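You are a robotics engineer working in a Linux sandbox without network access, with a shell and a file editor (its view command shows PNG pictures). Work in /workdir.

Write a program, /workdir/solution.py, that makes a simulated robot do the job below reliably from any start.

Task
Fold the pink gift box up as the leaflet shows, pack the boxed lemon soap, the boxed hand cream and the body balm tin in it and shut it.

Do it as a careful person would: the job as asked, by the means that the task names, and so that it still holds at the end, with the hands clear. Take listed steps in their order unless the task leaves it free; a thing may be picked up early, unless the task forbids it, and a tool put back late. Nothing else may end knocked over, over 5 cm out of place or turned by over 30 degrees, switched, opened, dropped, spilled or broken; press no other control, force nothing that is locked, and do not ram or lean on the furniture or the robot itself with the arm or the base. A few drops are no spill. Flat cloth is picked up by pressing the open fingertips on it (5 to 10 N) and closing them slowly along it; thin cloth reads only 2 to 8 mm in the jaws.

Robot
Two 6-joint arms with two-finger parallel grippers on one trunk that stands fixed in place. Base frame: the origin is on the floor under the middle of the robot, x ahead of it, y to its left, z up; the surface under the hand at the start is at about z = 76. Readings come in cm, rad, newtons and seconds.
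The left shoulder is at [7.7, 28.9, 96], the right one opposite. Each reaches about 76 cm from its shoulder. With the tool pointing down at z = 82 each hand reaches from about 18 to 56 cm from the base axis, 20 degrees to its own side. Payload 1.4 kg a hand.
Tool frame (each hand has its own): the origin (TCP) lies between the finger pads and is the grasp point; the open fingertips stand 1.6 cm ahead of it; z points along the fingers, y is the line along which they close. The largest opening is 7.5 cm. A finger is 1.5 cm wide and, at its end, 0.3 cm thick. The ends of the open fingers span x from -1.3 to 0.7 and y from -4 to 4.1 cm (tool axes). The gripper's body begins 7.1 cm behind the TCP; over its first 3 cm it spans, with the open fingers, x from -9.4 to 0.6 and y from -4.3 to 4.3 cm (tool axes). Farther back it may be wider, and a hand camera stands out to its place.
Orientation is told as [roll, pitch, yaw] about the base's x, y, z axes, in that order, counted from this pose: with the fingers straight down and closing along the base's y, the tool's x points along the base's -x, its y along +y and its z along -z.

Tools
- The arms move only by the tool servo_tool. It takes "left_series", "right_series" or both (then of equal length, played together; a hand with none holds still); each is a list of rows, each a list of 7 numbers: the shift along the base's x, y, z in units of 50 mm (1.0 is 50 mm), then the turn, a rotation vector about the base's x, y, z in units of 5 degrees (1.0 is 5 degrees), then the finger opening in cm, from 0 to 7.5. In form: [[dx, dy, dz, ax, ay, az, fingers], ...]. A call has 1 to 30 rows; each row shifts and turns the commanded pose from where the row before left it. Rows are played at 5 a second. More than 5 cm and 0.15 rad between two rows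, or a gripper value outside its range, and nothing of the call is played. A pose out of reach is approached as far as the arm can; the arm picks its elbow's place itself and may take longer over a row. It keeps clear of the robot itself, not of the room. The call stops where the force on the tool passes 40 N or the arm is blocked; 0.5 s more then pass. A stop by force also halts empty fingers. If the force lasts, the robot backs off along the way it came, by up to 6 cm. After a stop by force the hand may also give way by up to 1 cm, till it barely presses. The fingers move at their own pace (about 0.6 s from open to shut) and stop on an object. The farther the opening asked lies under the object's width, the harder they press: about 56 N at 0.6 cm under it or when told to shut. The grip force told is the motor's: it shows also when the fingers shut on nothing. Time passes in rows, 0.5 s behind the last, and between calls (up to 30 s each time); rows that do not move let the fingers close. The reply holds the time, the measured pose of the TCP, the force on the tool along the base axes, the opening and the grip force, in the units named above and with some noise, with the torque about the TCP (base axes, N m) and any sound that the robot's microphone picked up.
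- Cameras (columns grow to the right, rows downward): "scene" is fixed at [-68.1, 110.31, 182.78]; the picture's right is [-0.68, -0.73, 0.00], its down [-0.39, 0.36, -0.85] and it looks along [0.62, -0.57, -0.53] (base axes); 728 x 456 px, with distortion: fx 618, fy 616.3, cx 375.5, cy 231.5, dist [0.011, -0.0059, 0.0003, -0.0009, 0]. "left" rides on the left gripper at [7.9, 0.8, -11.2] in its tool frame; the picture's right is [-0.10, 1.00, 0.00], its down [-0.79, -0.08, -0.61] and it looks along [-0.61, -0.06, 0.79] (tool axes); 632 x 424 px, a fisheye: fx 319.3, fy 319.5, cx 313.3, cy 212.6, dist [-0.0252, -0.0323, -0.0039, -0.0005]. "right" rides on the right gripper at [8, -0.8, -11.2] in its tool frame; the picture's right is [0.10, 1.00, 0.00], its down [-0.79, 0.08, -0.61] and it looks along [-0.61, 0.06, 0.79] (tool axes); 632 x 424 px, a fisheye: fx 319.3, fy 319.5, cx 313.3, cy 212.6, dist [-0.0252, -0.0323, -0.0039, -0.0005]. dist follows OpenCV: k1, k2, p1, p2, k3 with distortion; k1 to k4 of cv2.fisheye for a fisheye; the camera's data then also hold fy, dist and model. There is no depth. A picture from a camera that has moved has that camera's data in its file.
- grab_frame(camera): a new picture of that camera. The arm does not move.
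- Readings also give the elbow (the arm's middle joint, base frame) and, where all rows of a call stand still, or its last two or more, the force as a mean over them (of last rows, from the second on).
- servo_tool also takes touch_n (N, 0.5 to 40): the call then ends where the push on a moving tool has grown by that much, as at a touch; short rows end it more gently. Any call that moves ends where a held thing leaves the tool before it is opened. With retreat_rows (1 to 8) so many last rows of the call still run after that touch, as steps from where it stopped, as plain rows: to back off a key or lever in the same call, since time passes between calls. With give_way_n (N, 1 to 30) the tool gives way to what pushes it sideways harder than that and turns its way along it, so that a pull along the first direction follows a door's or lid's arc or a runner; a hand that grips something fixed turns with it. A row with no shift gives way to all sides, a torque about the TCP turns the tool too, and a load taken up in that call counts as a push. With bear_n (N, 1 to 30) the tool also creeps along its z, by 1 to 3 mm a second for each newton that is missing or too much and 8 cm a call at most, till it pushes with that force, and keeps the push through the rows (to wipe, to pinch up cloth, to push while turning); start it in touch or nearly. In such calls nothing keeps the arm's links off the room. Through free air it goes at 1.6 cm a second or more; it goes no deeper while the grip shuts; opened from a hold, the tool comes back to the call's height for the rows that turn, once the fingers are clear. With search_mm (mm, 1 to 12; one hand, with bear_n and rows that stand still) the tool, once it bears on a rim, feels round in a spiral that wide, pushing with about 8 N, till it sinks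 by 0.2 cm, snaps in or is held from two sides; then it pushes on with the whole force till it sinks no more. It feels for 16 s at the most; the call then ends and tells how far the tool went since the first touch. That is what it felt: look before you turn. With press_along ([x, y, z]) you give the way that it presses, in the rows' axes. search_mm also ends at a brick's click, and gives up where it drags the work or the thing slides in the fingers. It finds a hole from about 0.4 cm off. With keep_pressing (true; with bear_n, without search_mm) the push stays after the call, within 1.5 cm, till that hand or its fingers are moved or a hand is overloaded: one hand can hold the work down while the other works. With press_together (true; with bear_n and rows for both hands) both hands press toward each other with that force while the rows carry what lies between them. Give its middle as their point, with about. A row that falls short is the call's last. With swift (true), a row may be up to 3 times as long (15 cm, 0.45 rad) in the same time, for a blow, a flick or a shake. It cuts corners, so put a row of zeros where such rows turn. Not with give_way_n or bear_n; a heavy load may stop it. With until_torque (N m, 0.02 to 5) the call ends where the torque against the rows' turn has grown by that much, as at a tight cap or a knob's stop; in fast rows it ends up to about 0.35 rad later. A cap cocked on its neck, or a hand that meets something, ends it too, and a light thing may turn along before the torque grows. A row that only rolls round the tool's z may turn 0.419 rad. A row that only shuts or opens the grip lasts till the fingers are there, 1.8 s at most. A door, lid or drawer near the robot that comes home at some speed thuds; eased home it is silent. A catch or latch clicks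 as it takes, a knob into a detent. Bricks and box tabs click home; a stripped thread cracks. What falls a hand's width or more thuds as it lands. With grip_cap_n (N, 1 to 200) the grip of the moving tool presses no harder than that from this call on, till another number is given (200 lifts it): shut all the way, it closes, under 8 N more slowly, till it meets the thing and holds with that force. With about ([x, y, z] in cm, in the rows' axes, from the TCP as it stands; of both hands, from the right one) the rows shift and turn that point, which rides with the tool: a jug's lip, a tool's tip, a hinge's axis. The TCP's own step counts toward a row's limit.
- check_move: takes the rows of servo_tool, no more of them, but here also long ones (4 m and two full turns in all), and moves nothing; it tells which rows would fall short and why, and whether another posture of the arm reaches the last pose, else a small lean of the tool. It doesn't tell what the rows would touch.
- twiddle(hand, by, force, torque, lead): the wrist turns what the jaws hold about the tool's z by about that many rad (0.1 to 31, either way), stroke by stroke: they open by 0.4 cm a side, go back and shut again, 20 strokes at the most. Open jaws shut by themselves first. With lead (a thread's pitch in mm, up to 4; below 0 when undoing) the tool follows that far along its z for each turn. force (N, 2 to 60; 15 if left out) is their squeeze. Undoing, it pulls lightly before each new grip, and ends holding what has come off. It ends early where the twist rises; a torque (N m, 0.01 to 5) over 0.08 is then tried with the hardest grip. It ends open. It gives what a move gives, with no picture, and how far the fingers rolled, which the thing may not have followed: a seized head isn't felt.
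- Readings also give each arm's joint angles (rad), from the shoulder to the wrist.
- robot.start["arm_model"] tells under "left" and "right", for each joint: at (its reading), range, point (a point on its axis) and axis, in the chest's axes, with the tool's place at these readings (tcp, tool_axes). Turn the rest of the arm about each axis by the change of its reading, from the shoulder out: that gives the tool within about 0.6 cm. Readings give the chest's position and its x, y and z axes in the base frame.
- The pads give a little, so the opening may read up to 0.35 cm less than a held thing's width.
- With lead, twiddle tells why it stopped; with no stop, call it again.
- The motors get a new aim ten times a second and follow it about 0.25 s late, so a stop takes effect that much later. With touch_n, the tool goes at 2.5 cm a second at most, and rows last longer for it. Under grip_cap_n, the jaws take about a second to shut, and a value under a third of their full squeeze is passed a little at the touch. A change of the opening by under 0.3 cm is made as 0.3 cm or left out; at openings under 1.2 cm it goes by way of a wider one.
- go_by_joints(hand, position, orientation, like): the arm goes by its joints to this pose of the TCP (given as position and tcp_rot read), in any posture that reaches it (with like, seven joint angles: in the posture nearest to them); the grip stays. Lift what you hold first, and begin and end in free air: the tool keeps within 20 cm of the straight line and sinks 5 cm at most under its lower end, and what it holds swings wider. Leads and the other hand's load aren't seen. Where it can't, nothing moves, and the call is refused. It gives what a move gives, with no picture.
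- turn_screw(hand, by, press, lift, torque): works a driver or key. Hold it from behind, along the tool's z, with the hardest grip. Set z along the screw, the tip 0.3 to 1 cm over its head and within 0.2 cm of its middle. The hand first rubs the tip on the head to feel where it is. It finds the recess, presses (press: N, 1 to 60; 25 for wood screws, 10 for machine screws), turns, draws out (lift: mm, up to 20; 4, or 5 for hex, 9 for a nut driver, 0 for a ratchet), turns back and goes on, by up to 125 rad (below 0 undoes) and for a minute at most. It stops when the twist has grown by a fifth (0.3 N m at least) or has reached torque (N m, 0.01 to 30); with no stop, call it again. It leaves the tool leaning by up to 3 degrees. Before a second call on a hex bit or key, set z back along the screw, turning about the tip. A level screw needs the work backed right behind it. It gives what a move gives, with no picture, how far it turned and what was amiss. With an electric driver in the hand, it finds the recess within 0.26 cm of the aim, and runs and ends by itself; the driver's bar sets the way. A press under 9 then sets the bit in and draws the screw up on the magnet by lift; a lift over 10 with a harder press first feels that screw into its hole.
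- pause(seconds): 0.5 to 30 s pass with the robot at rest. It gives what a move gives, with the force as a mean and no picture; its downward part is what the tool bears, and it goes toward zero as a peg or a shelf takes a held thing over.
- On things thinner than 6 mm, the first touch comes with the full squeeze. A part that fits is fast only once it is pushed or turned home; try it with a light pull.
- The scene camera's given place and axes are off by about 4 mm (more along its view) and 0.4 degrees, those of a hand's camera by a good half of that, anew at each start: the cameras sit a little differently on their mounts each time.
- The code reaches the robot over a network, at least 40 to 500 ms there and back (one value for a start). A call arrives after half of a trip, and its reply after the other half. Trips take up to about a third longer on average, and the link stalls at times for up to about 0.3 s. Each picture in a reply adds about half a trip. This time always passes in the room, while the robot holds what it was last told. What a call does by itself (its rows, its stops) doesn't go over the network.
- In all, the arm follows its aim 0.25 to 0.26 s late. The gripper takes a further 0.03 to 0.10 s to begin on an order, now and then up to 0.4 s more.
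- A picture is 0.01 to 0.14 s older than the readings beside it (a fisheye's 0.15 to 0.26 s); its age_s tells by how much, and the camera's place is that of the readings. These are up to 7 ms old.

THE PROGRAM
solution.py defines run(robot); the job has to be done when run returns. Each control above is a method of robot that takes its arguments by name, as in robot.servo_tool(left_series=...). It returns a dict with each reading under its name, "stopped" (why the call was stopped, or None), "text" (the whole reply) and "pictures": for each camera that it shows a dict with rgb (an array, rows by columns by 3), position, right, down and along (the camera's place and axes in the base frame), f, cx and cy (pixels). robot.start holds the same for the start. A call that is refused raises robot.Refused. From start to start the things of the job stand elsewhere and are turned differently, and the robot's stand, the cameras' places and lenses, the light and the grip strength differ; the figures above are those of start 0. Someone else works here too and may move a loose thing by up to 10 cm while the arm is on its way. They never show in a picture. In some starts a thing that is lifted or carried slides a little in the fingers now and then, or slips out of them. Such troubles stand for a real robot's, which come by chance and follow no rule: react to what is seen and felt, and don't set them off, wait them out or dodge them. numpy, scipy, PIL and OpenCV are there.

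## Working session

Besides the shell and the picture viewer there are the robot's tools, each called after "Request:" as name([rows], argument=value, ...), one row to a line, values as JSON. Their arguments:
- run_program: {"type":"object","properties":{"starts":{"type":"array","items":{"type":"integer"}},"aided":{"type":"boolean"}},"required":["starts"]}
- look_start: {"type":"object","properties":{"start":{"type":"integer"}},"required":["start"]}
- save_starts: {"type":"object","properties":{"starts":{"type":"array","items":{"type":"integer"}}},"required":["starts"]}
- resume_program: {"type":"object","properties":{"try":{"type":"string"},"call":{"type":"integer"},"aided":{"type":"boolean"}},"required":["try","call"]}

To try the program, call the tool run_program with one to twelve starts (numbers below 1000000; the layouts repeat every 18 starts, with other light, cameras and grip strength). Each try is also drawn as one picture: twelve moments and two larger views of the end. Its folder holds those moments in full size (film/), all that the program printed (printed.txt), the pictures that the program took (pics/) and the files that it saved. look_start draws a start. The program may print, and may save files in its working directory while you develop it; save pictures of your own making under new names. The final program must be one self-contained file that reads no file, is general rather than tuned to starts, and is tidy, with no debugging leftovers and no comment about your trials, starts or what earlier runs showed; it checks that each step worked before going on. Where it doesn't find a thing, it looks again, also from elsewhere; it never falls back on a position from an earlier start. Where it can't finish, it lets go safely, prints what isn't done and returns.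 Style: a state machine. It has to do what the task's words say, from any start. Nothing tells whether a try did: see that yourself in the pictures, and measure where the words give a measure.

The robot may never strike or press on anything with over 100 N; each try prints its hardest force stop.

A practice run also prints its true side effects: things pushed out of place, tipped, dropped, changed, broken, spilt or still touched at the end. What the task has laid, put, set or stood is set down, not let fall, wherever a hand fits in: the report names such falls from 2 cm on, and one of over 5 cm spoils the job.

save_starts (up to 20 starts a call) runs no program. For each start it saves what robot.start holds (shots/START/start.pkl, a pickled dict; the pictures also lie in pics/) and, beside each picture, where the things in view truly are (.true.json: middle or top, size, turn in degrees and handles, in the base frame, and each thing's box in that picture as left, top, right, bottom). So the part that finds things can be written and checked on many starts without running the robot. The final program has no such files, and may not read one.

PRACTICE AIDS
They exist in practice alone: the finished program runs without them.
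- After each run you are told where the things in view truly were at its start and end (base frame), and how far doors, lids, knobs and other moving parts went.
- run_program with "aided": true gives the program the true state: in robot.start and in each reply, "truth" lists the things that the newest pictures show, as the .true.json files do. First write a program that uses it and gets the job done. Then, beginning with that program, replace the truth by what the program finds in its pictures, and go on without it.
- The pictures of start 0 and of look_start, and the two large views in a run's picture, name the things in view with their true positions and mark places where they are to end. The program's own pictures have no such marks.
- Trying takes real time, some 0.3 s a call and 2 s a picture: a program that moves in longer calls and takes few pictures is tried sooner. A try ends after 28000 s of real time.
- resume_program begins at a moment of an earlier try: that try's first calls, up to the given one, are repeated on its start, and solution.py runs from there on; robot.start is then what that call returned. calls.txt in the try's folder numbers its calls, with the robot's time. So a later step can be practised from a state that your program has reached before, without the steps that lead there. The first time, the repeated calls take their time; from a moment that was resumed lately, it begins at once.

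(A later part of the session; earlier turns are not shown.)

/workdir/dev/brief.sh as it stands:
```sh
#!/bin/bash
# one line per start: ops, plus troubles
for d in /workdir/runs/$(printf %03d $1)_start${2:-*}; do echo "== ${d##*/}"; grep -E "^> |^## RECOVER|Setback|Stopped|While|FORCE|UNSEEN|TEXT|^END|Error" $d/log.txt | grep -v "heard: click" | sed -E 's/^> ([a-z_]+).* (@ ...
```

```bash
cd /workdir/dev; ./brief.sh 82
```

```text
== 082_start54
drag@16 lo_farS@24 lo_farS@39 liftS@52 creaseS@71 carry@82 lo_nearS@96 liftS@115 creaseS@137 carry@148 ear@163 ear@180 ear@193 ear@211 loF@225 
     TEXT 226 left hand out of reach, approached as far as the arm can: row 4 (row 4: the arm would meet the other arm; short by 0.7 cm and 0.017 rad)
   Setback: an arm fell short of its place.
   ## RECOVER @226 t536 Fs85 Ffe87 Fbe88 Ns84 Nfe87 Nbe88 Nw1? [32.8 -8.7  1. ] [0.0, 0.0]
loF@234 carry@257 prefoldF@271 rollF@293 clickF@315 level@328 carry@338 raise_lid@350 hold@350 
     ? bw 0/5 sd8.0 5/39 UNSEEN
     ? bw 0/5 sd8.0 5/39 UNSEEN
hold@366 wing@371 wing@386 hold@400 flap@405 draw_nearer@420 pack@435 pack@453 draw_nearer@469 pack@481 pack@501 draw_nearer@517 pack@532 shut_lid@549 lid_stays_shut@583 
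   END DONE calls 589 sim 1360 real 1273 fw90 wt84 iw95 bw89 l93 f87 Fs90? Ffe90 Fbe90 Fw90? Ns90 Nfe90 Nbe90? Nw90
== 082_start56
drag@16 drag@25 drag@34 lo_farS@42 
     TEXT 52 stopped in row 5 (right hand): the force on the tool passed its limit at 40 [7.0, 6.12] [1. 1.]
   Setback: stopped in row 5 (right hand): the force on the tool passed its limit at 40 N (the readings are from after the stop); the commanded pose is now the measured one.
   ## RECOVER @52 t118 Fs8 [33.1 -5.4 -2. ] [7.0, 6.12]
lo_farS@63 liftS@77 creaseS@99 carry@110 lo_nearS@125 liftS@144 creaseS@166 carry@177 ear@192 ear@209 ear@223 ear@241 loF@254 
     TEXT 255 left hand out of reach, approached as far as the arm can: row 5 (row 5: the arm would meet the other arm; short by 3.2 cm and 0.052 rad)
   Setback: an arm fell short of its place.
   ## RECOVER @255 t522 Fs86 Ffe84 Fbe84 Ns84 Nfe87 Nbe87 Nw1? [ 32.9 -10.4   2. ] [0.0, 0.0]
carry@263 loF@274 prefoldF@298 rollF@320 
     TEXT 338 stopped in row 3 (left hand): the held thing left the tool; the commanded p [2.38, 0.0] [1. 2.]
clickF@343 level@354 carry@365 raise_lid@378 hold@378 
     ? bw 10/23 sd2.7 39/-2 UNSEEN
     ? bw 10/23 sd2.7 39/-2 UNSEEN
hold@394 wing@399 wing@414 hold@429 flap@434 
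     ? f 10/27 sd7.7 55/57 UNSEEN
     ? f 10/27 sd7.7 55/57 UNSEEN
pack@454 
     TEXT 464 right hand out of reach, approached as far as the arm can: row 2 (row 2: the arm would meet the other arm; short by 0.4 cm and 0.052 rad)
   Setback: an arm fell short of its place.
   ## RECOVER @464 t937 fw90 wt85 iw94 bw39 f57? Fs89 Ffe90 Fbe85 Fw90? Ns90 Nfe90? Nbe87 Nw90 [33.  -2.4 -3. ] [3.99, 2.9]
pack@485 pack@501 pack@520 shut_lid@537 lid_stays_shut@570 
   END DONE calls 576 sim 1137 real 1092 fw90 wt86 iw94 bw88 l95 f85 Fs90 Ffe90 Fbe90? Fw89 Ns90 Nfe90? Nbe90? Nw89
== 082_start57
drag@16 drag@24 lo_farS@32 lo_farS@44 liftS@59 creaseS@81 carry@92 lo_nearS@106 liftS@125 creaseS@147 carry@158 ear@173 
     ? Nfe 3/9 sd1.2 89/87 UNSEEN
     ? Nfe 3/9 sd1.2 89/87 UNSEEN
ear@192 ear@206 ear@224 loF@238 carry@262 prefoldF@277 rollF@298 
     TEXT 317 stopped in row 3 (left hand): the held thing left the tool; the commanded p [2.55, 0.0] [1. 0.]
clickF@322 level@333 carry@342 raise_lid@353 hold@353 hold@368 wing@372 
     ? Nw 18/43 sd1.7 80/89 UNSEEN
     ? Nw 18/43 sd1.7 80/89 UNSEEN
wing@388 hold@403 flap@409 pack@427 pack@447 pack@467 shut_lid@484 lid_stays_shut@516 
   END DONE calls 522 sim 1054 real 1081 fw90 wt86 iw94 bw88? l94 f85 Fs90 Ffe90 Fbe90? Fw90 Ns90 Nfe90? Nbe89? Nw89
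== 082_start59
lo_farS@16 drag@30 lo_farS@38 liftS@51 creaseS@73 carry@84 lo_nearS@98 liftS@117 creaseS@138 carry@149 ear@163 ear@180 ear@193 
     ? Nbe 3/9 sd2.7 81/88 UNSEEN
     ? Nbe 3/9 sd2.7 81/88 UNSEEN
ear@213 loF@227 carry@251 prefoldF@265 rollF@287 clickF@309 level@320 carry@329 raise_lid@341 hold@341 hold@355 wing@360 wing@374 hold@389 flap@395 pack@413 pack@431 pack@448 shut_lid@465 
     TEXT 467 the left forearm leant on something, up to 7 N
     TEXT 469 the left forearm leant on something, up to 5 N
lid_stays_shut@496 
   END DONE calls 502 sim 1199 real 1156 fw90 wt85 iw94 bw88 l94 f86 Fs90? Ffe90 Fbe90? Fw90 Ns90 Nfe90 Nbe90? Nw90
== 082_start60
drag@16 lo_farS@24 
     TEXT 34 stopped in row 5 (right hand): the force on the tool passed its limit at 40 [7.49, 6.28] [1. 2.]
   Setback: stopped in row 5 (right hand): the force on the tool passed its limit at 40 N (the readings are from after the stop); the commanded pose is now the measured one.
   ## RECOVER @34 t85 Fs8 [ 33.6  -5.3 -17. ] [7.49, 6.28]
lo_farS@45 liftS@59 creaseS@81 carry@92 lo_nearS@107 liftS@126 creaseS@147 carry@158 ear@172 ear@189 
     ? Ffe 1/15 sd1.4 61/88 UNSEEN
     ? Ffe 1/15 sd1.4 61/88 UNSEEN
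ear@206 ear@224 loF@237 carry@261 prefoldF@274 rollF@295 
     TEXT 312 stopped in row 4 (left hand): the held thing left the tool; the commanded p [3.0, 0.0] [2. 2.]
     TEXT 313 stopped in row 1 (left hand): the held thing left the tool; the commanded p [3.04, 0.0] [2. 0.]
clickF@319 level@332 carry@343 raise_lid@355 hold@355 hold@369 wing@373 wing@387 hold@401 flap@406 pack@424 pack@444 pack@464 shut_lid@482 lid_stays_shut@513 
   END DONE calls 519 sim 1056 real 1015 fw90 wt86 iw94 bw90 l92 f88 Fs89? Ffe90 Fbe90? Fw90? Ns90 Nfe90? Nbe90 Nw90
== 082_start62
drag@16 lo_farS@24 liftS@37 creaseS@59 carry@70 lo_nearS@84 liftS@103 creaseS@124 carry@135 ear@150 
     ? Nfe 3/9 sd1.1 88/86 UNSEEN
     ? Nfe 3/9 sd1.1 88/86 UNSEEN
ear@169 ear@184 ear@203 loF@217 carry@240 prefoldF@254 rollF@275 clickF@297 level@310 carry@321 raise_lid@333 hold@333 hold@347 wing@352 wing@366 wing@379 hold@392 flap@397 pack@416 pack@436 pack@457 shut_lid@473 lid_stays_shut@506 
   END DONE calls 512 sim 962 real 1000 fw90 wt83 iw96 bw89 l92 f88 Fs89 Ffe90 Fbe90? Fw93 Ns90 Nfe90 Nbe90? Nw88
```

View /workdir/runs/082_start54/film.png

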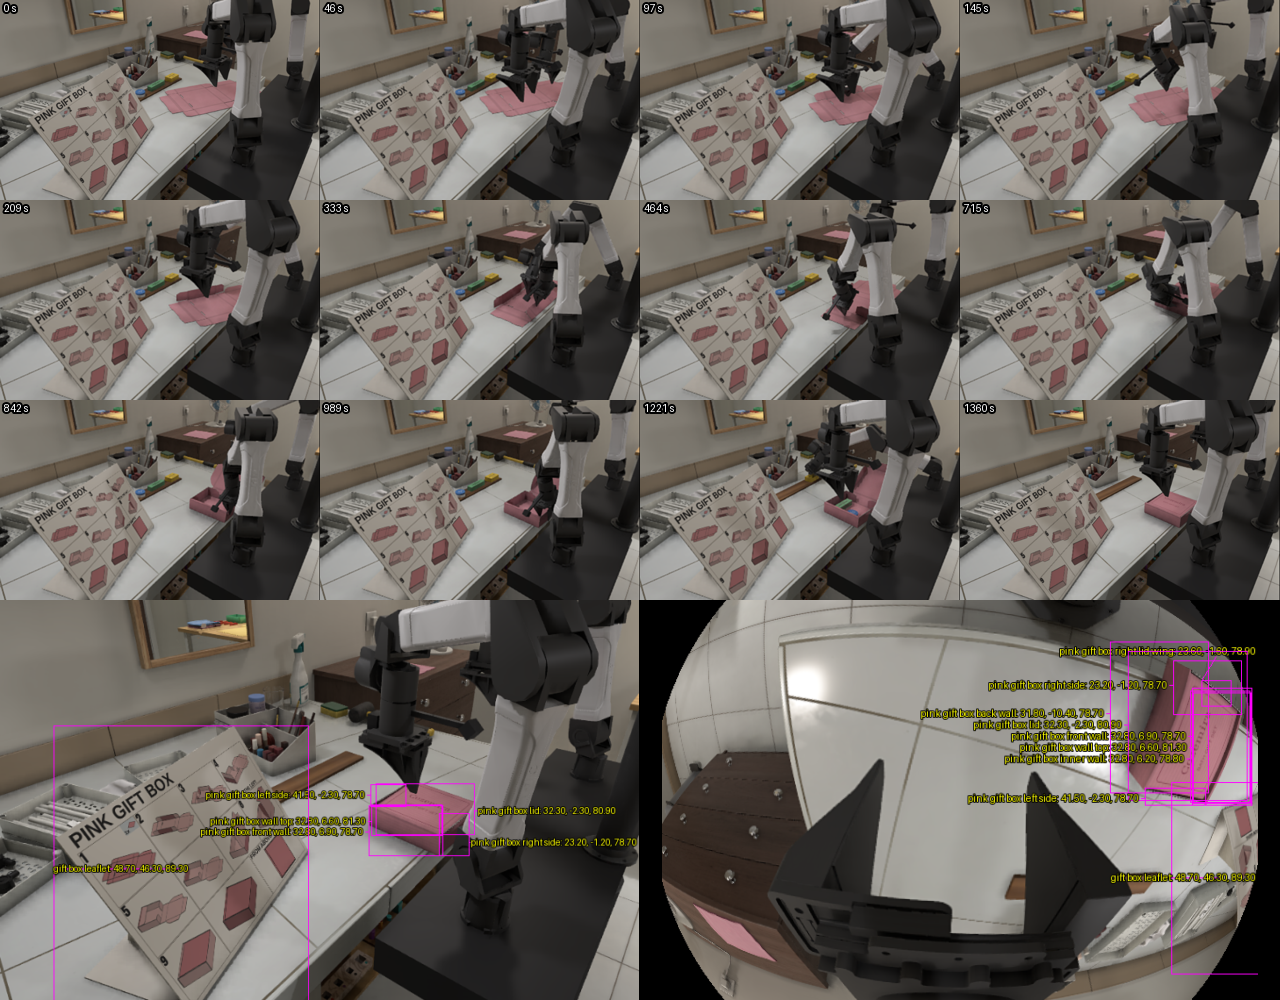

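```bash
cd /workdir; cat src/d_robot.py
```

```text
# ---------------------------------------------------------------- the robot

OPEN, SHUT, FULL_GRIP = 7.5, 0., 200.
PLATE_RIM = grid([PLATE[1, 0]], range(-42, 43), np.linspace(*PLATE[:, 2], 5))
TRUNK = np.array([(x, y, z, .8) for x, z in ((16.4, 80), (16.4, 82.5), (16.4, 85), (13, 85), (9, 85))
                  for y in range(-42, 43, 2)] + [(-4.5, 0, z, 3) for z in range(86, 140, 3)])
JOINT_TRAVEL = vec(35, 35, 30, 22, 20, 8)
NO_GIVE, MOST_GIVE = np.zeros(6), rad([5, 7, 6, 13, 13, 13])
PARKING = (((24, 21, 96), 0, 0, 0), ((32, 38, 97), 0, 0, 0), ((36, 46, 97), -40, 20, -10), ((22, 30, 99), 0, 0, 0))
OVERVIEWS = ((0, 2, 17, 0, 0), (0, 6, 14, -70, -15), (-6, 10, 22, 0, 0))


class Goal(NamedTuple):
    """A pose of the hand in the box's axes, the load that it is to exert there, and its opening."""
    at: np.ndarray
    R: np.ndarray
    force: np.ndarray = ZERO
    torque: np.ndarray = ZERO
    opening: float = None


class Arm:
    """One arm. Its joints are soft: the order leads the joints by the give that makes a force."""

    def __init__(self, bot, name):
        self.bot, self.name = bot, name
        start = bot.robot.start
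        self.take(start)
        self.order, self.give, self.anchor = self.joints, NO_GIVE, self.joints
        self.opening, self.cap, self.least_margin = OPEN, FULL_GRIP, 0.
        self.hold, self.grasp, self.load = None, None, np.zeros((0, 3))
        (tip, R, *_), (position, axes) = forward(name, self.joints), camera_pose(start['pictures'][name])
        self.seat = R.T @ (position - tip), R.T @ axes

    def take(self, reply):
        R = Rotation.from_euler('xyz', reply[self.name + '_tcp_rot']).as_matrix() @ DOWN
        self.joints = inverse(self.name, reply[self.name + '_position'] + R @ TIP, R)[0]
        self.width, self.force = reply[self.name + '_grip_width'], np.array(reply[self.name + '_contact_force'])

    @property
    def errors(self):
        return self.bot.belief.state[PART[self.name]]

    def frame(self, links):
        return forward(self.name, links, self.errors[SHIFT])

    def reach(self, tip, R):
        return inverse(self.name, tip - self.errors[SHIFT], R)

    def balls(self):
        return arm_balls(self.frame(self.links()), self.opening)

    def error(self, q, give, errors=None):
        """How far the links stand from the motors' readings."""
        e = self.errors if errors is None else errors
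        return e[OFFSET] + e[PLAY] + e[FLEX] * (gravity_torque(self.name, q) - STIFFNESS * give)

    def links(self):
        return self.joints + self.error(self.joints, self.order - self.joints)

    def aimed_links(self):
        return self.order - self.give + self.error(self.order - self.give, self.give)

    def order_for(self, links, give):
        order = links - self.error(links - self.error(links, give), give) + give
        return np.clip(order, LIMITS[:, 0] + .02, LIMITS[:, 1] - .02)

    def order_toward(self, tip, R, give, opening, before):
        """The order for a pose, or for the nearest one that the arm reaches and that keeps it off its own plate."""
        for _ in range(3):
            links, margin = self.reach(tip, R)
            if margin < .03:
                links, misfit = nearest(self.name, tip - self.errors[SHIFT], R, before)
                if misfit > 2.5:
                    raise Setback(f'a place is out of the {self.name} arm\'s reach')
            order = self.order_for(links, give)
            lacking = self.bot.caution - .2 - self.plate_gap(order, opening)
            if lacking <= 0:
                break
            tip = tip + (lacking + .1) * U
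        return order

    def pose(self, pad=ZERO):
        """Where a spot of the hand is, and the hand's axes, in the box's axes."""
        box, (tip, R, *_) = self.bot.box, self.frame(self.links())
        return box.local(tip + R @ pad), box.axes.T @ R

    def where(self, pad=ZERO):
        return self.pose(pad)[0]

    def solve(self, at, R, pad=ZERO, box=None):
        """Link angles and their margin for a pose in the box's axes."""
        box = box or self.bot.box
        return self.reach(box.world(at - R @ pad), box.axes @ R)

    def way(self, goals, pad=ZERO, speed=1.5, spin=.1, give=None, opening=None):
        """Rows of (order, give, opening) that take a spot of the hand straight from goal to goal."""
        box, rows, order = self.bot.box, [], self.order
        tip, R, *_ = self.frame(self.aimed_links())
        at, R, held = box.local(tip + R @ pad), box.axes.T @ R, self.give
        opening = self.opening if opening is None else opening
        for goal in goals:
            _, _, places, axes = self.frame(self.solve(goal.at, goal.R, pad, box)[0])
            load = np.cross(axes, box.world(goal.at) - places) / 100 @ box.axes @ goal.force + axes @ box.axes @ goal.torque
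            wanted = load / STIFFNESS if give is None else give
            swing, wide = rotvec(goal.R @ R.T), opening if goal.opening is None else goal.opening
            count = int(max(norm(goal.at - at) / speed, norm(swing) / spin + norm(wanted - held) / .04)) + 1
            for t in np.arange(1, count + 1) / count:
                axes, part, gape = turn(t * swing) @ R, held + t * (wanted - held), opening + t * (wide - opening)
                order = self.order_toward(box.world(at + t * (goal.at - at) - axes @ pad), box.axes @ axes, part, gape, order)
                rows.append((order, part, gape))
            at, R, held, opening = goal.at, goal.R, wanted, wide
        return rows

    def move(self, *goals, cap=None, **manner):
        self.bot.play({self: self.way(goals, **manner)}, **self.limit(cap))

    def present_give(self):
        give = self.order - self.joints
        return give / max(1, np.abs(give / MOST_GIVE).max())

    def follow(self, *goals, pad=ZERO, speed=.7, tolerance=.2, repeats=3):
        """Go from goal to goal, each time making up for what the hand fell short by."""
        for i, goal in enumerate(goals + goals[-1:] * repeats):
            if i >= len(goals) and norm(self.where(pad) - goal.at) < tolerance:
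                break
            self.move(goal, pad=pad, speed=speed, give=self.present_give())

    def limit(self, cap):
        """Options that cap the fingers' force; a cap stays until it is changed."""
        options, self.cap = {} if cap in (None, self.cap) else {'grip_cap_n': cap}, cap or self.cap
        return options

    def grip(self, opening, cap=FULL_GRIP, rows=4):
        self.bot.play({self: [(self.order, self.give, opening)] * rows}, **self.limit(cap))

    def holds_card(self):
        return .1 < self.width < .6

    def carries(self):
        """Whether the fingers are meant to be shut hard on something."""
        return len(self.load) > 0 or self.opening == SHUT and self.cap == FULL_GRIP

    def rise(self, height, opening=None):
        (at, R), self.hold = self.pose(), None
        if at[2] < height:
            self.move(Goal(vec(*at[:2], height), R, opening=opening), speed=2.5)

    def fade(self, q):
        self.bot.belief.fade(self.name, min(.97, np.exp(-norm(q - self.anchor) / 1.2)))
        self.anchor = q

    def gap(self, q, opening, things):
        """The least gap between the arm and these balls."""
        (tip, R, P, _), middles, radii = self.frame(q), things[:, :3], things[:, 3]
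        near = norm(middles - tip, axis=1) < 32
        close = (middles[near] - tip) @ R
        return min((hand_distance(close, opening) - radii[near]).min(initial=9),
                   (cdist(self.load, close) - radii[near]).min(initial=9),
                   (segment_distance(middles, P[2], P[3]) - radii).min() - 3.5,
                   (segment_distance(middles, P[3], P[4]) - radii).min() - 4)

    def plate_gap(self, order, opening):
        """The gap that the robot reckons between its own plate and the hand, which it takes to be where it is ordered."""
        tip, R, *_ = forward(self.name, order)
        return hand_distance((PLATE_RIM[norm(PLATE_RIM - tip, axis=1) < 22] - tip) @ R, opening).min(initial=9)

    def room(self, q, opening, things):
        """The least gap between the arm and these balls, the table and its own shoulder."""
        tip, R, P, _ = self.frame(q)
        corners = hand_corners(opening) @ R.T + tip
        return min(self.gap(q, opening, things), corners[:, 2].min() - TABLE,
                   segment_distance(corners, P[0] - 12 * UP, P[1]).min() - 6,
                   segment_distance(corners, P[1], P[2]).min() - 4)

    def route(self, start, end, opening, floor):
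        """Postures from start to end between which the arm keeps clear of everything."""
        things, chance = self.bot.obstacles(self), np.random.default_rng(0)
        ends = [(q, self.room(q, opening, things)) for q in (start, end)]

        def free(a, b):
            for q in chance.permutation(np.linspace(a, b, int(np.abs(b - a) @ JOINT_TRAVEL / 2) + 2)):
                needed = min(2, *(gap - .3 + .1 * np.abs(q - at) @ JOINT_TRAVEL for at, gap in ends))
                if self.room(q, opening, things) < needed or self.frame(q)[0][2] < TABLE + floor:
                    return False
            return True

        for attempt in range(2000):
            count = 0 if attempt == 0 else 1 + attempt % 2 * (attempt > 60)
            detour = [np.clip(start + t * (end - start) + chance.normal(0, min(.1 + attempt * .003, .6), 6),
                              LIMITS[:, 0] + .15, LIMITS[:, 1] - .15) for t in np.sort(chance.random(count))]
            postures = [start, *detour, end]
            if all(free(a, b) for a, b in zip(postures, postures[1:])):
                return postures
        raise Setback(f'the {self.name} arm finds no free way')

    def fly_to(self, links, opening=None, floor=0.):
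        """Go through free air to a posture, with the fingertips at least so far above the table."""
        opening, self.hold = self.opening if opening is None else opening, None
        self.fade(links)
        postures = self.route(self.aimed_links(), links, max(opening, self.width), floor)
        rows = []
        for a, b in zip(postures, postures[1:]):
            count = int(max(np.abs(b - a) @ JOINT_TRAVEL / 4, np.abs(b - a).max() / .14)) + 1
            rows += [(self.order_for(q, NO_GIVE), NO_GIVE, opening) for q in np.linspace(a, b, count + 1)[1:]]
        self.bot.play({self: rows})

    def fly(self, at, R, pad=ZERO, opening=None, floor=0.):
        opening, box = self.opening if opening is None else opening, self.bot.box
        order = self.order_toward(box.world(at - R @ pad), box.axes @ R, NO_GIVE, opening, self.solve(at, R, pad)[0])
        self.fly_to(order + self.error(order, NO_GIVE), opening, floor)

    def park(self):
        """Go out of the way of the box and of the other arm."""
        s, things = SIDE[self.name], self.bot.obstacles(self)
        places = [self.reach(vec(x, s * y, z), hand(s * yaw, lean_u, s * lean_v))[0]
                  for (x, y, z), yaw, lean_u, lean_v in PARKING[self.name == RIGHT:]]
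        best = max(places, key=lambda q: min(self.room(q, OPEN, things), 3.5))
        if np.abs(best - self.links()).max() > .15:
            self.rise(9.5 if self.hold else 2)
            self.fly_to(best)

    def glance(self, *guesses):
        return self.bot.look(self.bot.view(self.name), *guesses)

    def flies_to_look(self, tip, R, opening):
        """Fly to a pose in the base frame if there is room for that, and tell whether there was."""
        links, margin = self.reach(vec(*tip), R)
        if margin < .08 or self.room(links, opening, self.bot.obstacles(self)) < 1.5:
            return False
        self.fly_to(links, opening)
        return True

    def overview(self, u, v, z, yaw, lean):
        s = SIDE[self.name]
        x, y, z = self.bot.box.world(vec(u, s * v, z))
        return (np.clip(x, 27, 42), y, z), hand(s * yaw, 0, s * lean)

    def viewpoints(self, name):
        """Postures in which the hand's camera should show the angle of a panel, the best first."""
        bot, box, index, rated = self.bot, self.bot.box, crease_index(name), []
        view = View(self.name, bot.robot.start['pictures'][self.name], bot.gains[self.name], bot.other(self).balls())
        view.position, view.axes = self.camera_at(self.joints, NO_GIVE, self.errors)
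        view.blank_out(*self.frame(self.joints + self.error(self.joints, NO_GIVE))[:2], SHUT)
        things, middle = bot.obstacles(self), box.middle(name)
        for angles, spot in itertools.product(grid(range(-90, 91, 45), (0, 25), (-30, 0, 30)), ((2, 0, 9), (6, 0, 13))):
            links, margin = self.reach(middle - hand(*angles) @ spot, hand(*angles))
            if margin > .15 and self.room(links, OPEN, things) > 3:
                view.position, view.axes = self.camera_at(self.order_for(links, NO_GIVE), NO_GIVE, self.errors)
                edges = Edges(view, box)
                slopes = np.abs((edges.motion[:, index] * view.slope(edges.point, edges.normal)).sum(1))
                worth = np.minimum(slopes, 40) @ np.where(edges.lined, .6, 1) * ramp(len(slopes), 25, 80)
                rated.append((worth / (1 + np.abs(links - self.joints) @ JOINT_TRAVEL / 120), links))
        return [links for worth, links in sorted(rated, key=lambda pair: -pair[0]) if worth > 50]

    def looks_at(self, name, guesses):
        """Look at a panel from the best places until it shows, and tell whether it did."""
        for links in self.viewpoints(name)[:9:3]:
            self.fly_to(links, SHUT)
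            if self.bot.look(self.bot.view(self.name), *guesses, about=name).shows(name):
                return True
        return False

    def inspect(self, name, *guesses, from_here=True):
        """Measure the angle of a panel that has just been worked on, if need be from other places."""
        bot, free = self.bot, self.bot.other(self) if self.hold else self
        if not (from_here and bot.look(bot.view(self.name), *guesses, about=name).shows(name) or free.looks_at(name, guesses)):
            bot.doubted = name
            raise Setback(f'the {name} is not seen')

    def hover(self, at, R, pad=ZERO, opening=None):
        """Fly to where a piece of work begins, and make sure that the box is still in its place."""
        self.fly(at, R, pad, opening)
        before, fit = self.bot.box.place, self.glance()
        if fit and (norm(self.bot.box.place - before) > 2.5 or fit.expected[0] > 50 and fit.share < .35):
            raise Setback('the box is not where it was')

    def camera_at(self, q, give, errors):
        tip, R, *_ = forward(self.name, q + self.error(q, give, errors), errors[SHIFT])
        return tip + R @ (self.seat[0] + errors[SEAT][:3]), R @ turn(errors[SEAT][3:]) @ self.seat[1]


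class Bot:
    """Both arms, the cameras and what is believed about the box and the things around it."""

    def __init__(self, robot):
        self.robot, self.belief, self.heard = robot, Belief(), ''
        self.left, self.right = self.arms = Arm(self, LEFT), Arm(self, RIGHT)
        self.gains = {camera: white_balance(picture) for camera, picture in robot.start['pictures'].items()}
        self.things, self.caution, self.doubted = {}, .4, None

    @property
    def box(self):
        return self.belief.box

    def arm(self, name):
        return self.left if name == LEFT else self.right

    def other(self, arm):
        return self.arm(OTHER[arm.name])

    def fixtures(self):
        return np.vstack([TRUNK, *self.things.values()])

    def obstacles(self, arm):
        card = self.box.surface(rims=True)
        return np.vstack([balls(card[card[:, 2] > TABLE + .6], .15), self.fixtures(), self.other(arm).balls()])

    def play(self, ways, **options):
        """Play each arm's rows, those of two arms stretched to the same length."""
        length, rows = max(map(len, ways.values())), {arm: [(arm.order, arm.give, arm.opening)] for arm in ways}
        for i in range(1, length + 1):
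            targets = {arm: way[-(-i * len(way) // length) - 1] for arm, way in ways.items()}
            steps = [tool_step(arm.name, rows[arm][-1][0], target[0]) for arm, target in targets.items()]
            count = int(max(max(norm(shift) / 4.5, norm(swing) / .135) for shift, swing in steps)) + 1
            for arm, (order, give, opening) in targets.items():
                rows[arm] += [(q, give, opening) for q in np.linspace(rows[arm][-1][0], order, count + 1)[1:]]
        for i in range(0, max(map(len, rows.values())) - 1, 30):
            series = {arm.name + '_series': servo_rows(arm.name, own[i:i + 31]) for arm, own in rows.items()}
            reply = self.robot.servo_tool(**series, **options)
            loss = re.search(r'row (\d+) \((\w+) hand\): the held thing left', reply['stopped'] or '')
            done = i + (int(loss[1]) if loss else 30)
            for arm, own in rows.items():
                arm.order, arm.give, arm.opening = own[:done + 1][-1]
            if loss and not self.arm(loss[2]).carries():
                rest = {arm: rows.get(arm, [])[done:] or [(arm.order, arm.give, arm.opening)] for arm in self.arms}
                self.take(reply)
                return self.play(rest)
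            if self.take(reply):
                raise Setback(reply['stopped'] or 'an arm fell short of its place')

    def take(self, reply):
        """Take in a reply, and tell whether the robot has dropped an arm's order."""
        for arm in self.arms:
            arm.take(reply)
        self.heard += ' '.join(line for line in reply['text'].splitlines() if line.startswith('heard'))
        self.caution += .4 * ("would meet the robot's body" in reply['text'] and self.caution < 1.5)
        short = [arm for arm in self.arms if reply['stopped'] or f'{arm.name} hand out of reach' in reply['text']]
        for arm in short:
            arm.order, arm.give = arm.joints, NO_GIVE
        return bool(short)

    def wait(self, seconds):
        self.take(self.robot.pause(seconds=seconds))

    def view(self, camera, picture=None):
        picture = picture or self.robot.grab_frame(camera=camera)['pictures'][camera]
        hiding = np.vstack([arm.balls() for arm in self.arms if arm.name != camera])
        if camera == SCENE:
            return View(camera, picture, self.gains[camera], hiding)
        arm, (position, axes) = self.arm(camera), camera_pose(picture)
        R = axes @ arm.seat[1].T
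        q = inverse(camera, position - R @ arm.seat[0], R)[0]
        arm.fade(q)
        view = View(camera, picture, self.gains[camera], hiding, functools.partial(arm.camera_at, q, arm.order - q))
        view.place(self.belief.state)
        view.blank_out(*arm.frame(q + arm.error(q, arm.order - q))[:2], arm.width)
        return view

    def look(self, view, *guesses, about=None):
        """Update the belief from a view, trying it also with each guess at crease angles; about one panel, only if that shows."""
        priors = [copy.deepcopy(self.belief) for _ in range(1 + len(guesses))]
        for prior, guess in zip(priors[1:], guesses):
            for name, angle in guess.items():
                prior.expect(name, angle, 8)
        fit = max((Fit(view, prior) for prior in priors), key=lambda f: f.score)
        if fit.share < .75:
            view.place(self.belief.state)
            pose = self.seek([view], self.belief.state[POSE], (12, 12, rad(24)))
            for prior in priors:
                prior.reset(POSE, pose, (2, 2, .1))
            moved = max((Fit(view, prior) for prior in priors), key=lambda f: f.score)
            fit = moved if moved.score > fit.score + 25 else fit
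        if fit.shows(about) if about else fit.sound:
            self.belief = fit.belief
        view.place(self.belief.state)
        return fit

    def can(self, routine, pose, slack):
        """Whether the arms would have room for a routine with the box at some pose."""
        try:
            routine(Rehearsal(self, pose, slack))
        except Setback:
            return False
        return True

    def seek(self, views, around, spans):
        points = self.box.local(self.box.surface())
        return search(views, points, np.ones(len(points)), around, spans)[0]


class StandIn(Arm):
    """An arm in a rehearsal: it goes straight from goal to goal."""

    def __init__(self, bot, arm):
        self.__dict__.update(arm.__dict__, bot=bot, least_margin=.06 + .06 * bot.slack, hold=None)

    def way(self, goals, pad=ZERO, opening=None, **_):
        return super().way(goals, pad, speed=99, spin=9, opening=opening)

    def order_toward(self, tip, R, give, opening, before):
        links, margin = self.reach(tip, R)
        if margin < self.least_margin:
            raise Setback(f'a place is out of the {self.name} arm\'s reach')
        return self.order_for(links, give)

    def follow(self, *goals, pad=ZERO, **_):
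        self.move(*goals, pad=pad)

    def fly_to(self, links, opening=None, floor=0.):
        self.bot.play({self: [(self.order_for(links, NO_GIVE), NO_GIVE, self.opening if opening is None else opening)]})

    def rise(self, height, opening=None):
        self.hold = None

    def glance(self, *guesses):
        return None

    def inspect(self, name, *guesses, **_):
        pass

    def park(self):
        self.hold = None


class Rehearsal(Bot):
    """Goes through moves in thought, with the box at some pose, and raises Setback where room is short."""

    def __init__(self, bot, pose, slack):
        self.belief, self.slack, self.heard = copy.deepcopy(bot.belief), slack, ''
        self.belief.state[POSE] = pose
        self.left, self.right = self.arms = [StandIn(self, arm) for arm in bot.arms]
        self.things, self.fixed, self.caution = bot.things, bot.fixtures(), bot.caution

    def play(self, ways, **options):
        for arm, way in ways.items():
            for arm.order, arm.give, arm.opening in way:
                arm.joints, arm.width = arm.order - arm.give, max(arm.opening, .2)
                other = self.other(arm)
                if (joint_margin(arm.order) < arm.least_margin - .035
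                        or arm.plate_gap(arm.order, arm.opening) < self.slack + self.caution
                        or arm.gap(arm.links(), arm.opening, self.fixed) < self.slack
                        or other.hold and arm.gap(arm.links(), arm.opening, other.balls()) < self.slack + 1):
                    raise Setback(f'the {arm.name} arm has no room')

    def wait(self, seconds):
        pass


def tool_step(h, a, b):
    """The shift of the tool centre point and the turn of the hand between two postures."""
    (tip_a, R_a, *_), (tip_b, R_b, *_) = forward(h, a), forward(h, b)
    return tip_b - tip_a - (R_b - R_a) @ TIP, rotvec(R_b @ R_a.T)


def servo_rows(h, rows):
    """What servo_tool takes to lead a hand on from the first of these rows of (order, give, opening)."""
    steps = [(*tool_step(h, a[0], b[0]), b[2]) for a, b in zip(rows, rows[1:])]
    return [np.r_[shift / 5, deg(swing) / 5, opening].tolist() for shift, swing, opening in steps]
```

```bash
cd /workdir; cat src/e_fold.py
```

```text
# ---------------------------------------------------------------- holding and moving the box

def finger_toward(R, toward, opening):
    """The inner face of that finger of a hand which lies toward some direction."""
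    return np.sign(R[:, 1] @ toward) * opening / 2 * V


def pinch(arm, what):
    arm.grip(SHUT)
    if not arm.holds_card():
        raise Setback(f'the fingers missed the {what}')


def hold_down(arm, u, v, force, R=None):
    """Pin the box to the table with the shut fingertips."""
    if arm.hold != (u, v):
        R = hand(-90 * SIDE[arm.name], 0, -35 * SIDE[arm.name]) if R is None else R
        if arm.bot.other(arm).hold != 'side':
            arm.bot.other(arm).park()
        arm.rise(9.5 if arm.hold else 0)
        arm.hover(vec(u, v, 10), R, opening=SHUT)
        arm.move(Goal(vec(u, v, 2.5), R), speed=2.5)
        arm.move(Goal(vec(u, v, .5), R), Goal(vec(u, v, .3), R, -force * UP), speed=.6)
        arm.hold = u, v


def drag_blank(bot, name, u, travel):
    """Slide the flat blank under two pressed fingertips, which slip on it for part of their way."""
    arm, R, travel = bot.arm(name), hand(0, 5), travel @ bot.box.axes
    start = vec(u, -5 - .3 * travel[1], .27)
    bot.other(arm).park()
    arm.hover(start + 6 * UP, R, opening=7.)
    arm.follow(Goal(start + UP, R), speed=2, repeats=1)
    arm.move(Goal(start, R, -10 * UP), speed=.5)
    force = 4.5 * unit(travel) - 10 * UP
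    arm.move(Goal(start, R, force), Goal(start + travel, R, force), speed=1)
    arm.move(Goal(arm.where(), R), Goal(start + travel + 6 * UP, R), speed=2)
    bot.belief.state[:2] += .6 * (bot.box.axes @ travel)[:2]
    bot.belief.loosen(.5 + .2 * norm(travel), 5)
    arm.glance()


def take_side(arm, su, grasp):
    arm.bot.other(arm).park()
    arm.rise(9.5 if arm.hold else 0)
    arm.hover(grasp.at + 6 * UP, grasp.R, opening=4.5)
    arm.follow(grasp, speed=2, tolerance=.3, repeats=2)
    pinch(arm, side_name(su))
    arm.hold, arm.grasp = 'side', grasp


def shift_box(arm, grasp, pose, tilt=0.):
    """Take the box, held by a side, to a pose."""
    belief, goal = arm.bot.belief, Goal(tilted(tilt, grasp.at), rx(-rad(tilt)) @ grasp.R)
    arm.move(goal)
    belief.state[POSE] = pose
    belief.expect('base', tilt, 2 if tilt else .2)
    arm.move(goal)
    arm.follow(goal, speed=1.5, repeats=1)
    belief.loosen(.7, 3)


def release_side(arm):
    at, R = arm.pose()
    arm.move(Goal(at, R))
    arm.grip(4.)
    arm.rise(9.5)
    arm.bot.belief.loosen(.5, 2)
    arm.glance()


def side_arm(bot, su):
    return bot.right if su == FAR else bot.left


def carry_box(bot, name, su, pose):
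    arm = bot.arm(name)
    grasp = Goal(vec(SIDE_CREASE * su, 2 * SIDE[name], 3.4), hand(-90 * SIDE[name]))
    take_side(arm, su, grasp)
    shift_box(arm, grasp, pose)
    release_side(arm)


# ---------------------------------------------------------------- the sides and their ears

def loosen_far_side(bot):
    """Give the flat side a first bend: one finger presses behind its crease, the other lifts its edge."""
    arm, name, spot = bot.right, side_name(FAR), vec(SIDE_CREASE + SIDE_HEIGHT - 7.07, -3.5, 0)

    def heel(opening):
        return finger_toward(hand(90), -U, opening + .54)

    bot.left.park()
    arm.hover(spot + 6 * UP, hand(90, -2), heel(OPEN), OPEN)
    arm.follow(Goal(spot + 1.2 * UP, hand(90, -2)), pad=heel(OPEN), speed=2)
    arm.move(Goal(spot + .27 * UP, hand(90, -2), -6 * UP, .15 * V), pad=heel(OPEN), speed=.4)
    spot = arm.where(heel(OPEN))
    arm.move(Goal(spot, hand(90, -2), -22 * UP, .35 * V), pad=heel(OPEN))
    arm.grip(SHUT, 14, rows=6)
    for angle in (8, 14, 20):
        if arm.width > 5.5:
            pad = heel(arm.width)
            arm.move(Goal(vec(*arm.where(pad)[:2], spot[2]), hand(90, angle), -22 * UP, -.3 * V), pad=pad, spin=.03)
    bot.wait(3)
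    arm.move(Goal(spot + .3 * UP, arm.pose()[1]), Goal(spot + 6 * UP, hand(90, 12)), pad=heel(OPEN), opening=OPEN, speed=2, cap=FULL_GRIP)
    bot.belief.loosen(.4, 1.5)
    bot.belief.expect(name, max(8, bot.box[name] + 3), 5)
    arm.glance()


def loosen_near_side(bot, most=45):
    """Pin the near side to the table and swing the base up from it by the far side, like the cover of a book."""
    left, right = bot.arms
    crease, grasp = vec(-SIDE_CREASE, 0, HALF_CARD), Goal(vec(SIDE_CREASE, -5, 3.4), hand(90, 0, 25))

    def swung(angle, force=0.):
        R = ry(-rad(angle))
        return Goal(crease + R @ (grasp.at - crease), R @ grasp.R, force * R[:, 2])

    take_side(right, FAR, grasp)
    hold_down(left, -10.6, 4, 15)
    right.move(*(swung(angle, 2) for angle in np.linspace(0, most, 5)[1:]))
    bot.wait(4)
    right.move(swung(.7 * most), swung(.4 * most))
    left.rise(9.5)
    right.move(swung(.2 * most), grasp)
    bot.belief.expect(side_name(NEAR), .4 * most, 7)
    for name in ('back wall', 'lid', wing_name(NEAR)):
        bot.belief.expect(name, None, 3)
    release_side(right)
    left.inspect(side_name(NEAR), {side_name(NEAR): 3})


def hold_for_side(bot, su):
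    if su == FAR:
        off_plate = np.clip(bot.box.state[2] - rad(8), 0, rad(14))
        hold_down(bot.left, -3, 5, 18, rz(-off_plate) @ hand(-90, 0, -35))
    else:
        hold_down(bot.right, 3, -5, 18)


def room_to_lean(bot):
    """From 0 to 1, as the box stands farther from the robot's own plate."""
    return ramp(bot.box.place[0], 35.5, 39)


def lift_side(bot, su):
    """Catch the raised edge of a side with one finger and swing it past upright."""
    arm, out = side_arm(bot, su), su * U
    s = SIDE[arm.name]
    R = hand(-90 * s, -10 if su == FAR else 3 + 7 * room_to_lean(bot), -30 * s)
    pad, crease = finger_toward(R, out, OPEN) + .3 * U, vec(SIDE_CREASE * su, 4 * s, 0)

    def beside(distance, height, force=ZERO):
        return Goal(crease + distance * out + height * UP, R, force)

    hold_for_side(bot, su)
    arm.hover(beside(6, 7).at, R, pad, OPEN)
    arm.follow(beside(6, .8), pad=pad, speed=2, repeats=1)
    arm.move(beside(6, .1, -2 * UP), beside(SIDE_HEIGHT, .1, -5 * out - UP), pad=pad, speed=.5)
    lead = 0.
    for distance, height, lift in ((4.9, 1, 2.6), (4.5, 1.8, 2.4), (3.8, 2.6, 2), (2.9, 3.2, 1.3)):
        arm.move(beside(distance, height + lead, lift * UP - 4.5 * out), pad=pad, speed=.5)
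        lead += .6 * (height - arm.where(pad)[2])
    arm.follow(beside(1, 3.5), beside(0, 3.5), beside(-.8, 3.5), pad=pad)
    arm.move(beside(2, 3.5), beside(5, 5), beside(5, 9), pad=pad)
    bot.belief.expect(side_name(su), 48, 8)
    bot.belief.loosen(.3, 1, 0)
    arm.inspect(side_name(su), {side_name(su): 10}, {side_name(su): 25})


def crease_side(bot, su, extra=0.):
    """Press a side far inward for a while, so that it springs back to upright."""
    arm, out, name = side_arm(bot, su), su * U, side_name(su)
    s = SIDE[arm.name]
    R = hand(20, 0, 10) if su == FAR else hand(-90, 15 * room_to_lean(bot), -20)
    above = hand(20, 14, 10) if su == FAR else R
    crease = vec(SIDE_CREASE * su, 3 * s, HALF_CARD)

    def behind(angle, distance=3.9):
        way = polar(out, UP, angle + 90)
        standoff = HALF_CARD + np.abs(way @ R)[:2] @ (.6, .27)
        return crease + distance * polar(out, UP, angle) - standoff * way

    hold_for_side(bot, su)
    start = min(bot.box[name], 75)
    outside = vec(*behind(start - 10, 4.2)[:2], 0) + out
    arm.hover(outside + 8 * UP, above, opening=SHUT)
    arm.move(Goal(outside + 3 * UP, R))
    arm.follow(*(Goal(behind(a), R) for a in np.linspace(start, 132, 4)), repeats=0)
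    arm.move(Goal(behind(143), R, vec(-5.5 * su, -2 * s, -(10 if su == FAR else 15) - extra)), speed=.5)
    bot.wait(6)
    arm.move(*(Goal(behind(a, r), R) for a, r in ((138, 3.9), (122, 4.2), (106, 4.8), (92, 6.5))), Goal(behind(85, 10), above))
    bot.belief.expect(name, 85, 6)
    bot.belief.loosen(.3, 1, 0)
    arm.inspect(name, {name: 60}, *({ear_name(su, FRONT): a, ear_name(su, BACK): a} for a in (-12, -36)))


def ear_arm(bot, sv):
    return bot.left if sv == FRONT else bot.right


def turn_ear(bot, su, sv, most, rest=88):
    """Pinch an ear, swing it round to some angle, let the crease settle there and bring it back."""
    arm, name = ear_arm(bot, sv), ear_name(su, sv)
    if bot.box['front wall'] > 45:
        hold_down(bot.left, 0, 3, 15, hand(0, 0, -20))
    else:
        hold_down(bot.other(arm), 0, -11 if sv == FRONT else 12, 16)

    def grasp(angle, distance=4.4):
        crease = vec(SIDE_CREASE * su, EAR_CREASE * sv, 0) + 3.4 * polar(su * U, UP, bot.box[side_name(su)])
        return Goal(crease + distance * polar(sv * V, -su * U, angle), hand((angle - 90) * su * sv))

    flat, outward = bot.box[name] < 35, min(0, bot.box[name] + 8)
    start = (0 if su == FAR else 32) if flat else bot.box[name]
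    around = grasp(outward, 4 + .027 * outward).at + .5 * su * U if flat else grasp(start).at
    arm.hover(around + 6 * UP, grasp(start).R, opening=OPEN if flat else 4.)
    if flat:
        arm.follow(Goal(around, grasp(start).R), speed=2, tolerance=.4, repeats=2)
        arm.move(grasp(start), speed=.8, opening=SHUT)
    else:
        start = bot.box[name]
        arm.follow(grasp(start), speed=2, repeats=1)
    pinch(arm, name)
    arm.move(*map(grasp, np.linspace(start, most, 12)[1:]))
    bot.wait(4)
    arm.move(*map(grasp, np.linspace(most, rest, 7)[1:]))
    arm.grip(3.)
    arm.move(Goal(grasp(rest).at + 6 * UP, grasp(rest).R), speed=2.5)
    bot.belief.expect(name, 86, 6)
    bot.belief.loosen(.3, 1, 2)
    arm.inspect(name, {name: 55}, from_here=False)


# ---------------------------------------------------------------- the front wall

FRONT_CREASE = vec(0, 8.65, HALF_CARD)
FRONT_PANELS = ('front wall', 'wall top', 'inner wall')


def rising(angle):
    return polar(V, UP, angle)


def on_inner_wall(wall, bend, distance, u):
    """A point of the inner wall, with the front wall at one angle and the inner wall bent from it by another."""
    return FRONT_CREASE + u * U + 5.1 * rising(wall) + WALL_TOP * rising(wall + .3 * bend) + distance * rising(wall + bend)


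def inner_bend(box):
    return box['wall top'] + box['inner wall']


def expect_front(belief, wall, bend, spread):
    for name, angle in zip(FRONT_PANELS, (wall, .2 * bend, .8 * bend)):
        belief.expect(name, angle, spread)


def loosen_front(bot):
    """Lift the box by its far side, put a finger under the front's edge, and press the box down again over it."""
    left, right = bot.arms
    grasp, u, R = Goal(vec(SIDE_CREASE, -1, 3.4), hand(90, 0, 14)), 3, hand(0, 0, -32)
    pad = finger_toward(R, V, OPEN)

    def under(wall, depth, force=0.):
        return Goal(on_inner_wall(wall, 10, 4.93, u) - depth * rising(58), R, force * rising(wall + 95))

    take_side(right, FAR, grasp)
    left.hover(vec(u, 21, 4.5), hand(0, 0, -20), pad, OPEN)
    left.follow(Goal(vec(u, 21, .6), R), pad=pad, speed=2, repeats=1)
    right.follow(Goal(grasp.at + 2.2 * UP, rx(rad(3)) @ grasp.R), speed=1, repeats=1)
    left.follow(Goal(vec(u, 17.8, .5), R), pad=pad, speed=1, repeats=1)
    bot.play({right: right.way([grasp._replace(force=-14 * UP)], speed=.5), left: left.way([under(14, 2.6, 2)], pad, speed=.5)})
    left.move(under(24, 2.6, 2.5), under(36, 2.8, 2.5), pad=pad, speed=.7)
    bot.wait(3)
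    left.move(under(20, 2.6), Goal(vec(u, 21.5, 2.5), R), Goal(vec(u, 21.5, 7), hand(0, 0, -15)), pad=pad)
    expect_front(bot.belief, 12, 2, 5)
    release_side(right)
    left.inspect('inner wall')


def prefold_front(bot):
    """Pinch the inner wall, lifting it first if it lies low, and bend all three creases of the front."""
    arm, u, opening, R = bot.left, -3, 5.5, hand(0, 0, -35)
    pad, twist = finger_toward(R, V, opening), .22 * U
    wall, bend = bot.box['front wall'], inner_bend(bot.box)

    def under(wall, depth):
        return Goal(on_inner_wall(wall, 14, 4.93, u) - depth * rising(55), R, 2.2 * rising(wall + 97) - 1.5 * rising(wall + 7))

    def held(wall, bend, force=ZERO, torque=ZERO):
        return Goal(on_inner_wall(wall, bend, 2.5, u), hand(0, 0, wall + bend - 90), force, torque, SHUT)

    hold_down(bot.right, 0, -3.5, 18)
    if wall + bend < 45:
        arm.hover(vec(u, 21, 5), hand(0, 0, -20), pad, opening)
        arm.follow(Goal(vec(u, 20.6, .5), R), pad=pad, speed=2, repeats=2)
        arm.follow(Goal(vec(u, 18.2, .5), R), pad=pad, repeats=0)
        arm.move(under(10, 1.5), under(22, 1.7), under(34, 2.1), under(42, 2.4), pad=pad, speed=.7)
        arm.move(held(42, 14, 2 * rising(140)), speed=.3)
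    else:
        R = hand(0, 0, max(-35, wall + bend - 90))
        arm.hover(held(wall, bend).at - 5.5 * R[:, 2], R, opening=opening)
        arm.follow(Goal(held(wall, bend).at, R), speed=1.5, repeats=2)
    pinch(arm, 'inner wall')
    arm.move(held(22, 32, -2 * UP, twist / 2), held(3, 52, -10 * UP, twist), held(2, 80, -13 * UP, twist), held(2, 108, -13 * UP, twist))
    bot.wait(4)
    arm.move(held(22, 82), held(46, 56, 2 * rising(136)), held(58, 44, 4 * rising(148)))
    bot.wait(3)
    arm.move(held(26, 62))
    arm.grip(5.)
    arm.move(Goal(on_inner_wall(26, 62, 7.5, u), hand(0, 0, -10)))
    expect_front(bot.belief, 22, 64, 7)
    arm.inspect('inner wall')


def fork(wall, bend, u, moment):
    """The hand with one finger behind the front wall and the other on the inner wall, which it bends over."""
    crease, distance = FRONT_CREASE + u * U, np.interp(bend, (120, 168), (3, 2.8))
    upper = on_inner_wall(wall, bend, distance, u) + HALF_CARD * rising(wall + bend - 90)
    height = min(3.6, upper[2] - HALF_CARD)
    lower = crease + height * rising(wall) + .2 * rising(wall - 90)
    span, middle = upper - lower, (upper + lower) / 2
    on_upper = moment / (distance + .4) * rising(wall + bend + 90)
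    on_lower = max(0, 20 - np.cross(upper - crease, on_upper)[0]) / height * rising(wall + 90)
    return Goal(middle, hand(0, 0, -deg(np.arctan2(span[2], -span[1]))), on_upper + on_lower,
                np.cross(span / 200, on_upper - on_lower), min(OPEN, norm(span)))


def roll_front(bot):
    """Stand the front wall up and roll the wall top and the inner wall over the ears."""
    arm, u = bot.left, -2.5
    pad, wall, bend = finger_toward(hand(0, 0, -48), V, OPEN), bot.box['front wall'], inner_bend(bot.box)

    def behind(angle, distance, lean, force=0.):
        return Goal(FRONT_CREASE + u * U + distance * rising(angle) + .2 * rising(angle - 90), hand(0, 0, lean),
                    force * rising(angle + 90))

    hold_down(bot.right, 0, -3.5, 18)
    arm.hover(vec(u, 17, 9), hand(0, 0, -25), pad, OPEN)
    arm.move(Goal(vec(u, 16.5, 4), hand(0, 0, -42)), pad=pad, speed=2)
    arm.follow(behind(wall - 12, 6.2, -48), pad=pad, speed=1.5, repeats=1)
    arm.move(behind(wall - 10, 4.4, -48), pad=pad, speed=.7)
    arm.move(behind(wall + 10, 4.2, -54, 2.5), behind(max(55, wall + 12), 4, -54, 4.5), behind(70, 3.8, -54, 5.5), pad=pad, speed=.6)
    arm.follow(*(behind(angle, 3.6, -54) for angle in (80, 86, 88)), pad=pad, repeats=0)
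    lead = ZERO
    for angle in (np.clip(bend, 55, 66), 70, 80, 90, 100, 110, 120, 132, 144, 156, 168):
        goal = fork(86, angle, u, 22 * ramp(angle, min(bend, 66), min(bend, 66) + 45))
        arm.move(goal._replace(at=goal.at + lead), speed=.5, spin=.06)
        lead = np.clip(lead + .6 * (goal.at - arm.where()) * (V + UP), -3, 3)
    arm.move(Goal(vec(u, 8.35, 2.4), hand(), vec(0, -3, -4), opening=SHUT), speed=.4, spin=.06)
    arm.grip(SHUT, rows=2)
    click_front(bot)


def click_front(bot):
    """With the double wall between the fingers, bear down on its top and squeeze it until both tabs go home."""
    arm, R, bot.heard = bot.left, hand(0, -26), ''
    arm.grip(SHUT, 10, rows=2)
    arm.move(Goal(vec(-4, 8.3, 3.2), hand(0, -12), -3 * U), Goal(vec(-5.5, 8.3, 3.2), R, -3 * U), speed=.6, spin=.06)
    for height, force in ((2.4, 4), (2, 9), (1.6, 15), (1.6, 19)):
        if norm(arm.force) < 26:
            arm.move(Goal(vec(-5.5, 8.3, height), R, -force * UP, .1 * force * V), speed=.4)
    arm.grip(1.8)
    for squeeze in (20, 26, 34, 45):
        if bot.heard.count('click') < 2:
            arm.grip(SHUT, squeeze, rows=8)
            arm.grip(1.8)
    arm.grip(3.)
    arm.move(Goal(vec(-5.5, 8.3, 8), hand(0, -10)))
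    arm.move(Goal(vec(0, 9, 10), hand(0, 0, -10)))
    for name, angle in zip(FRONT_PANELS, (90, 78, 102)):
        bot.belief.expect(name, angle, 5)
    bot.belief.loosen(.4, 1.5, 2)
    arm.inspect('front wall', {'front wall': 50, 'wall top': 40, 'inner wall': 70}, {'front wall': 30, 'wall top': 25, 'inner wall': 35})


def level_wall_top(bot):
    arm, R = bot.left, hand(-90)
    bot.right.park()
    arm.hover(vec(0, 8, 9), R, opening=SHUT)
    arm.follow(Goal(vec(0, 8, 6.2), R))
    arm.move(Goal(vec(0, 8, 5.3), R, -28 * UP), speed=.5)
    arm.move(Goal(vec(0, 8, 9), R))
    bot.belief.expect('wall top', 84, 3)
    bot.belief.expect('inner wall', 96, 3)
    bot.belief.loosen(.4, 1.5)
    arm.glance()
```

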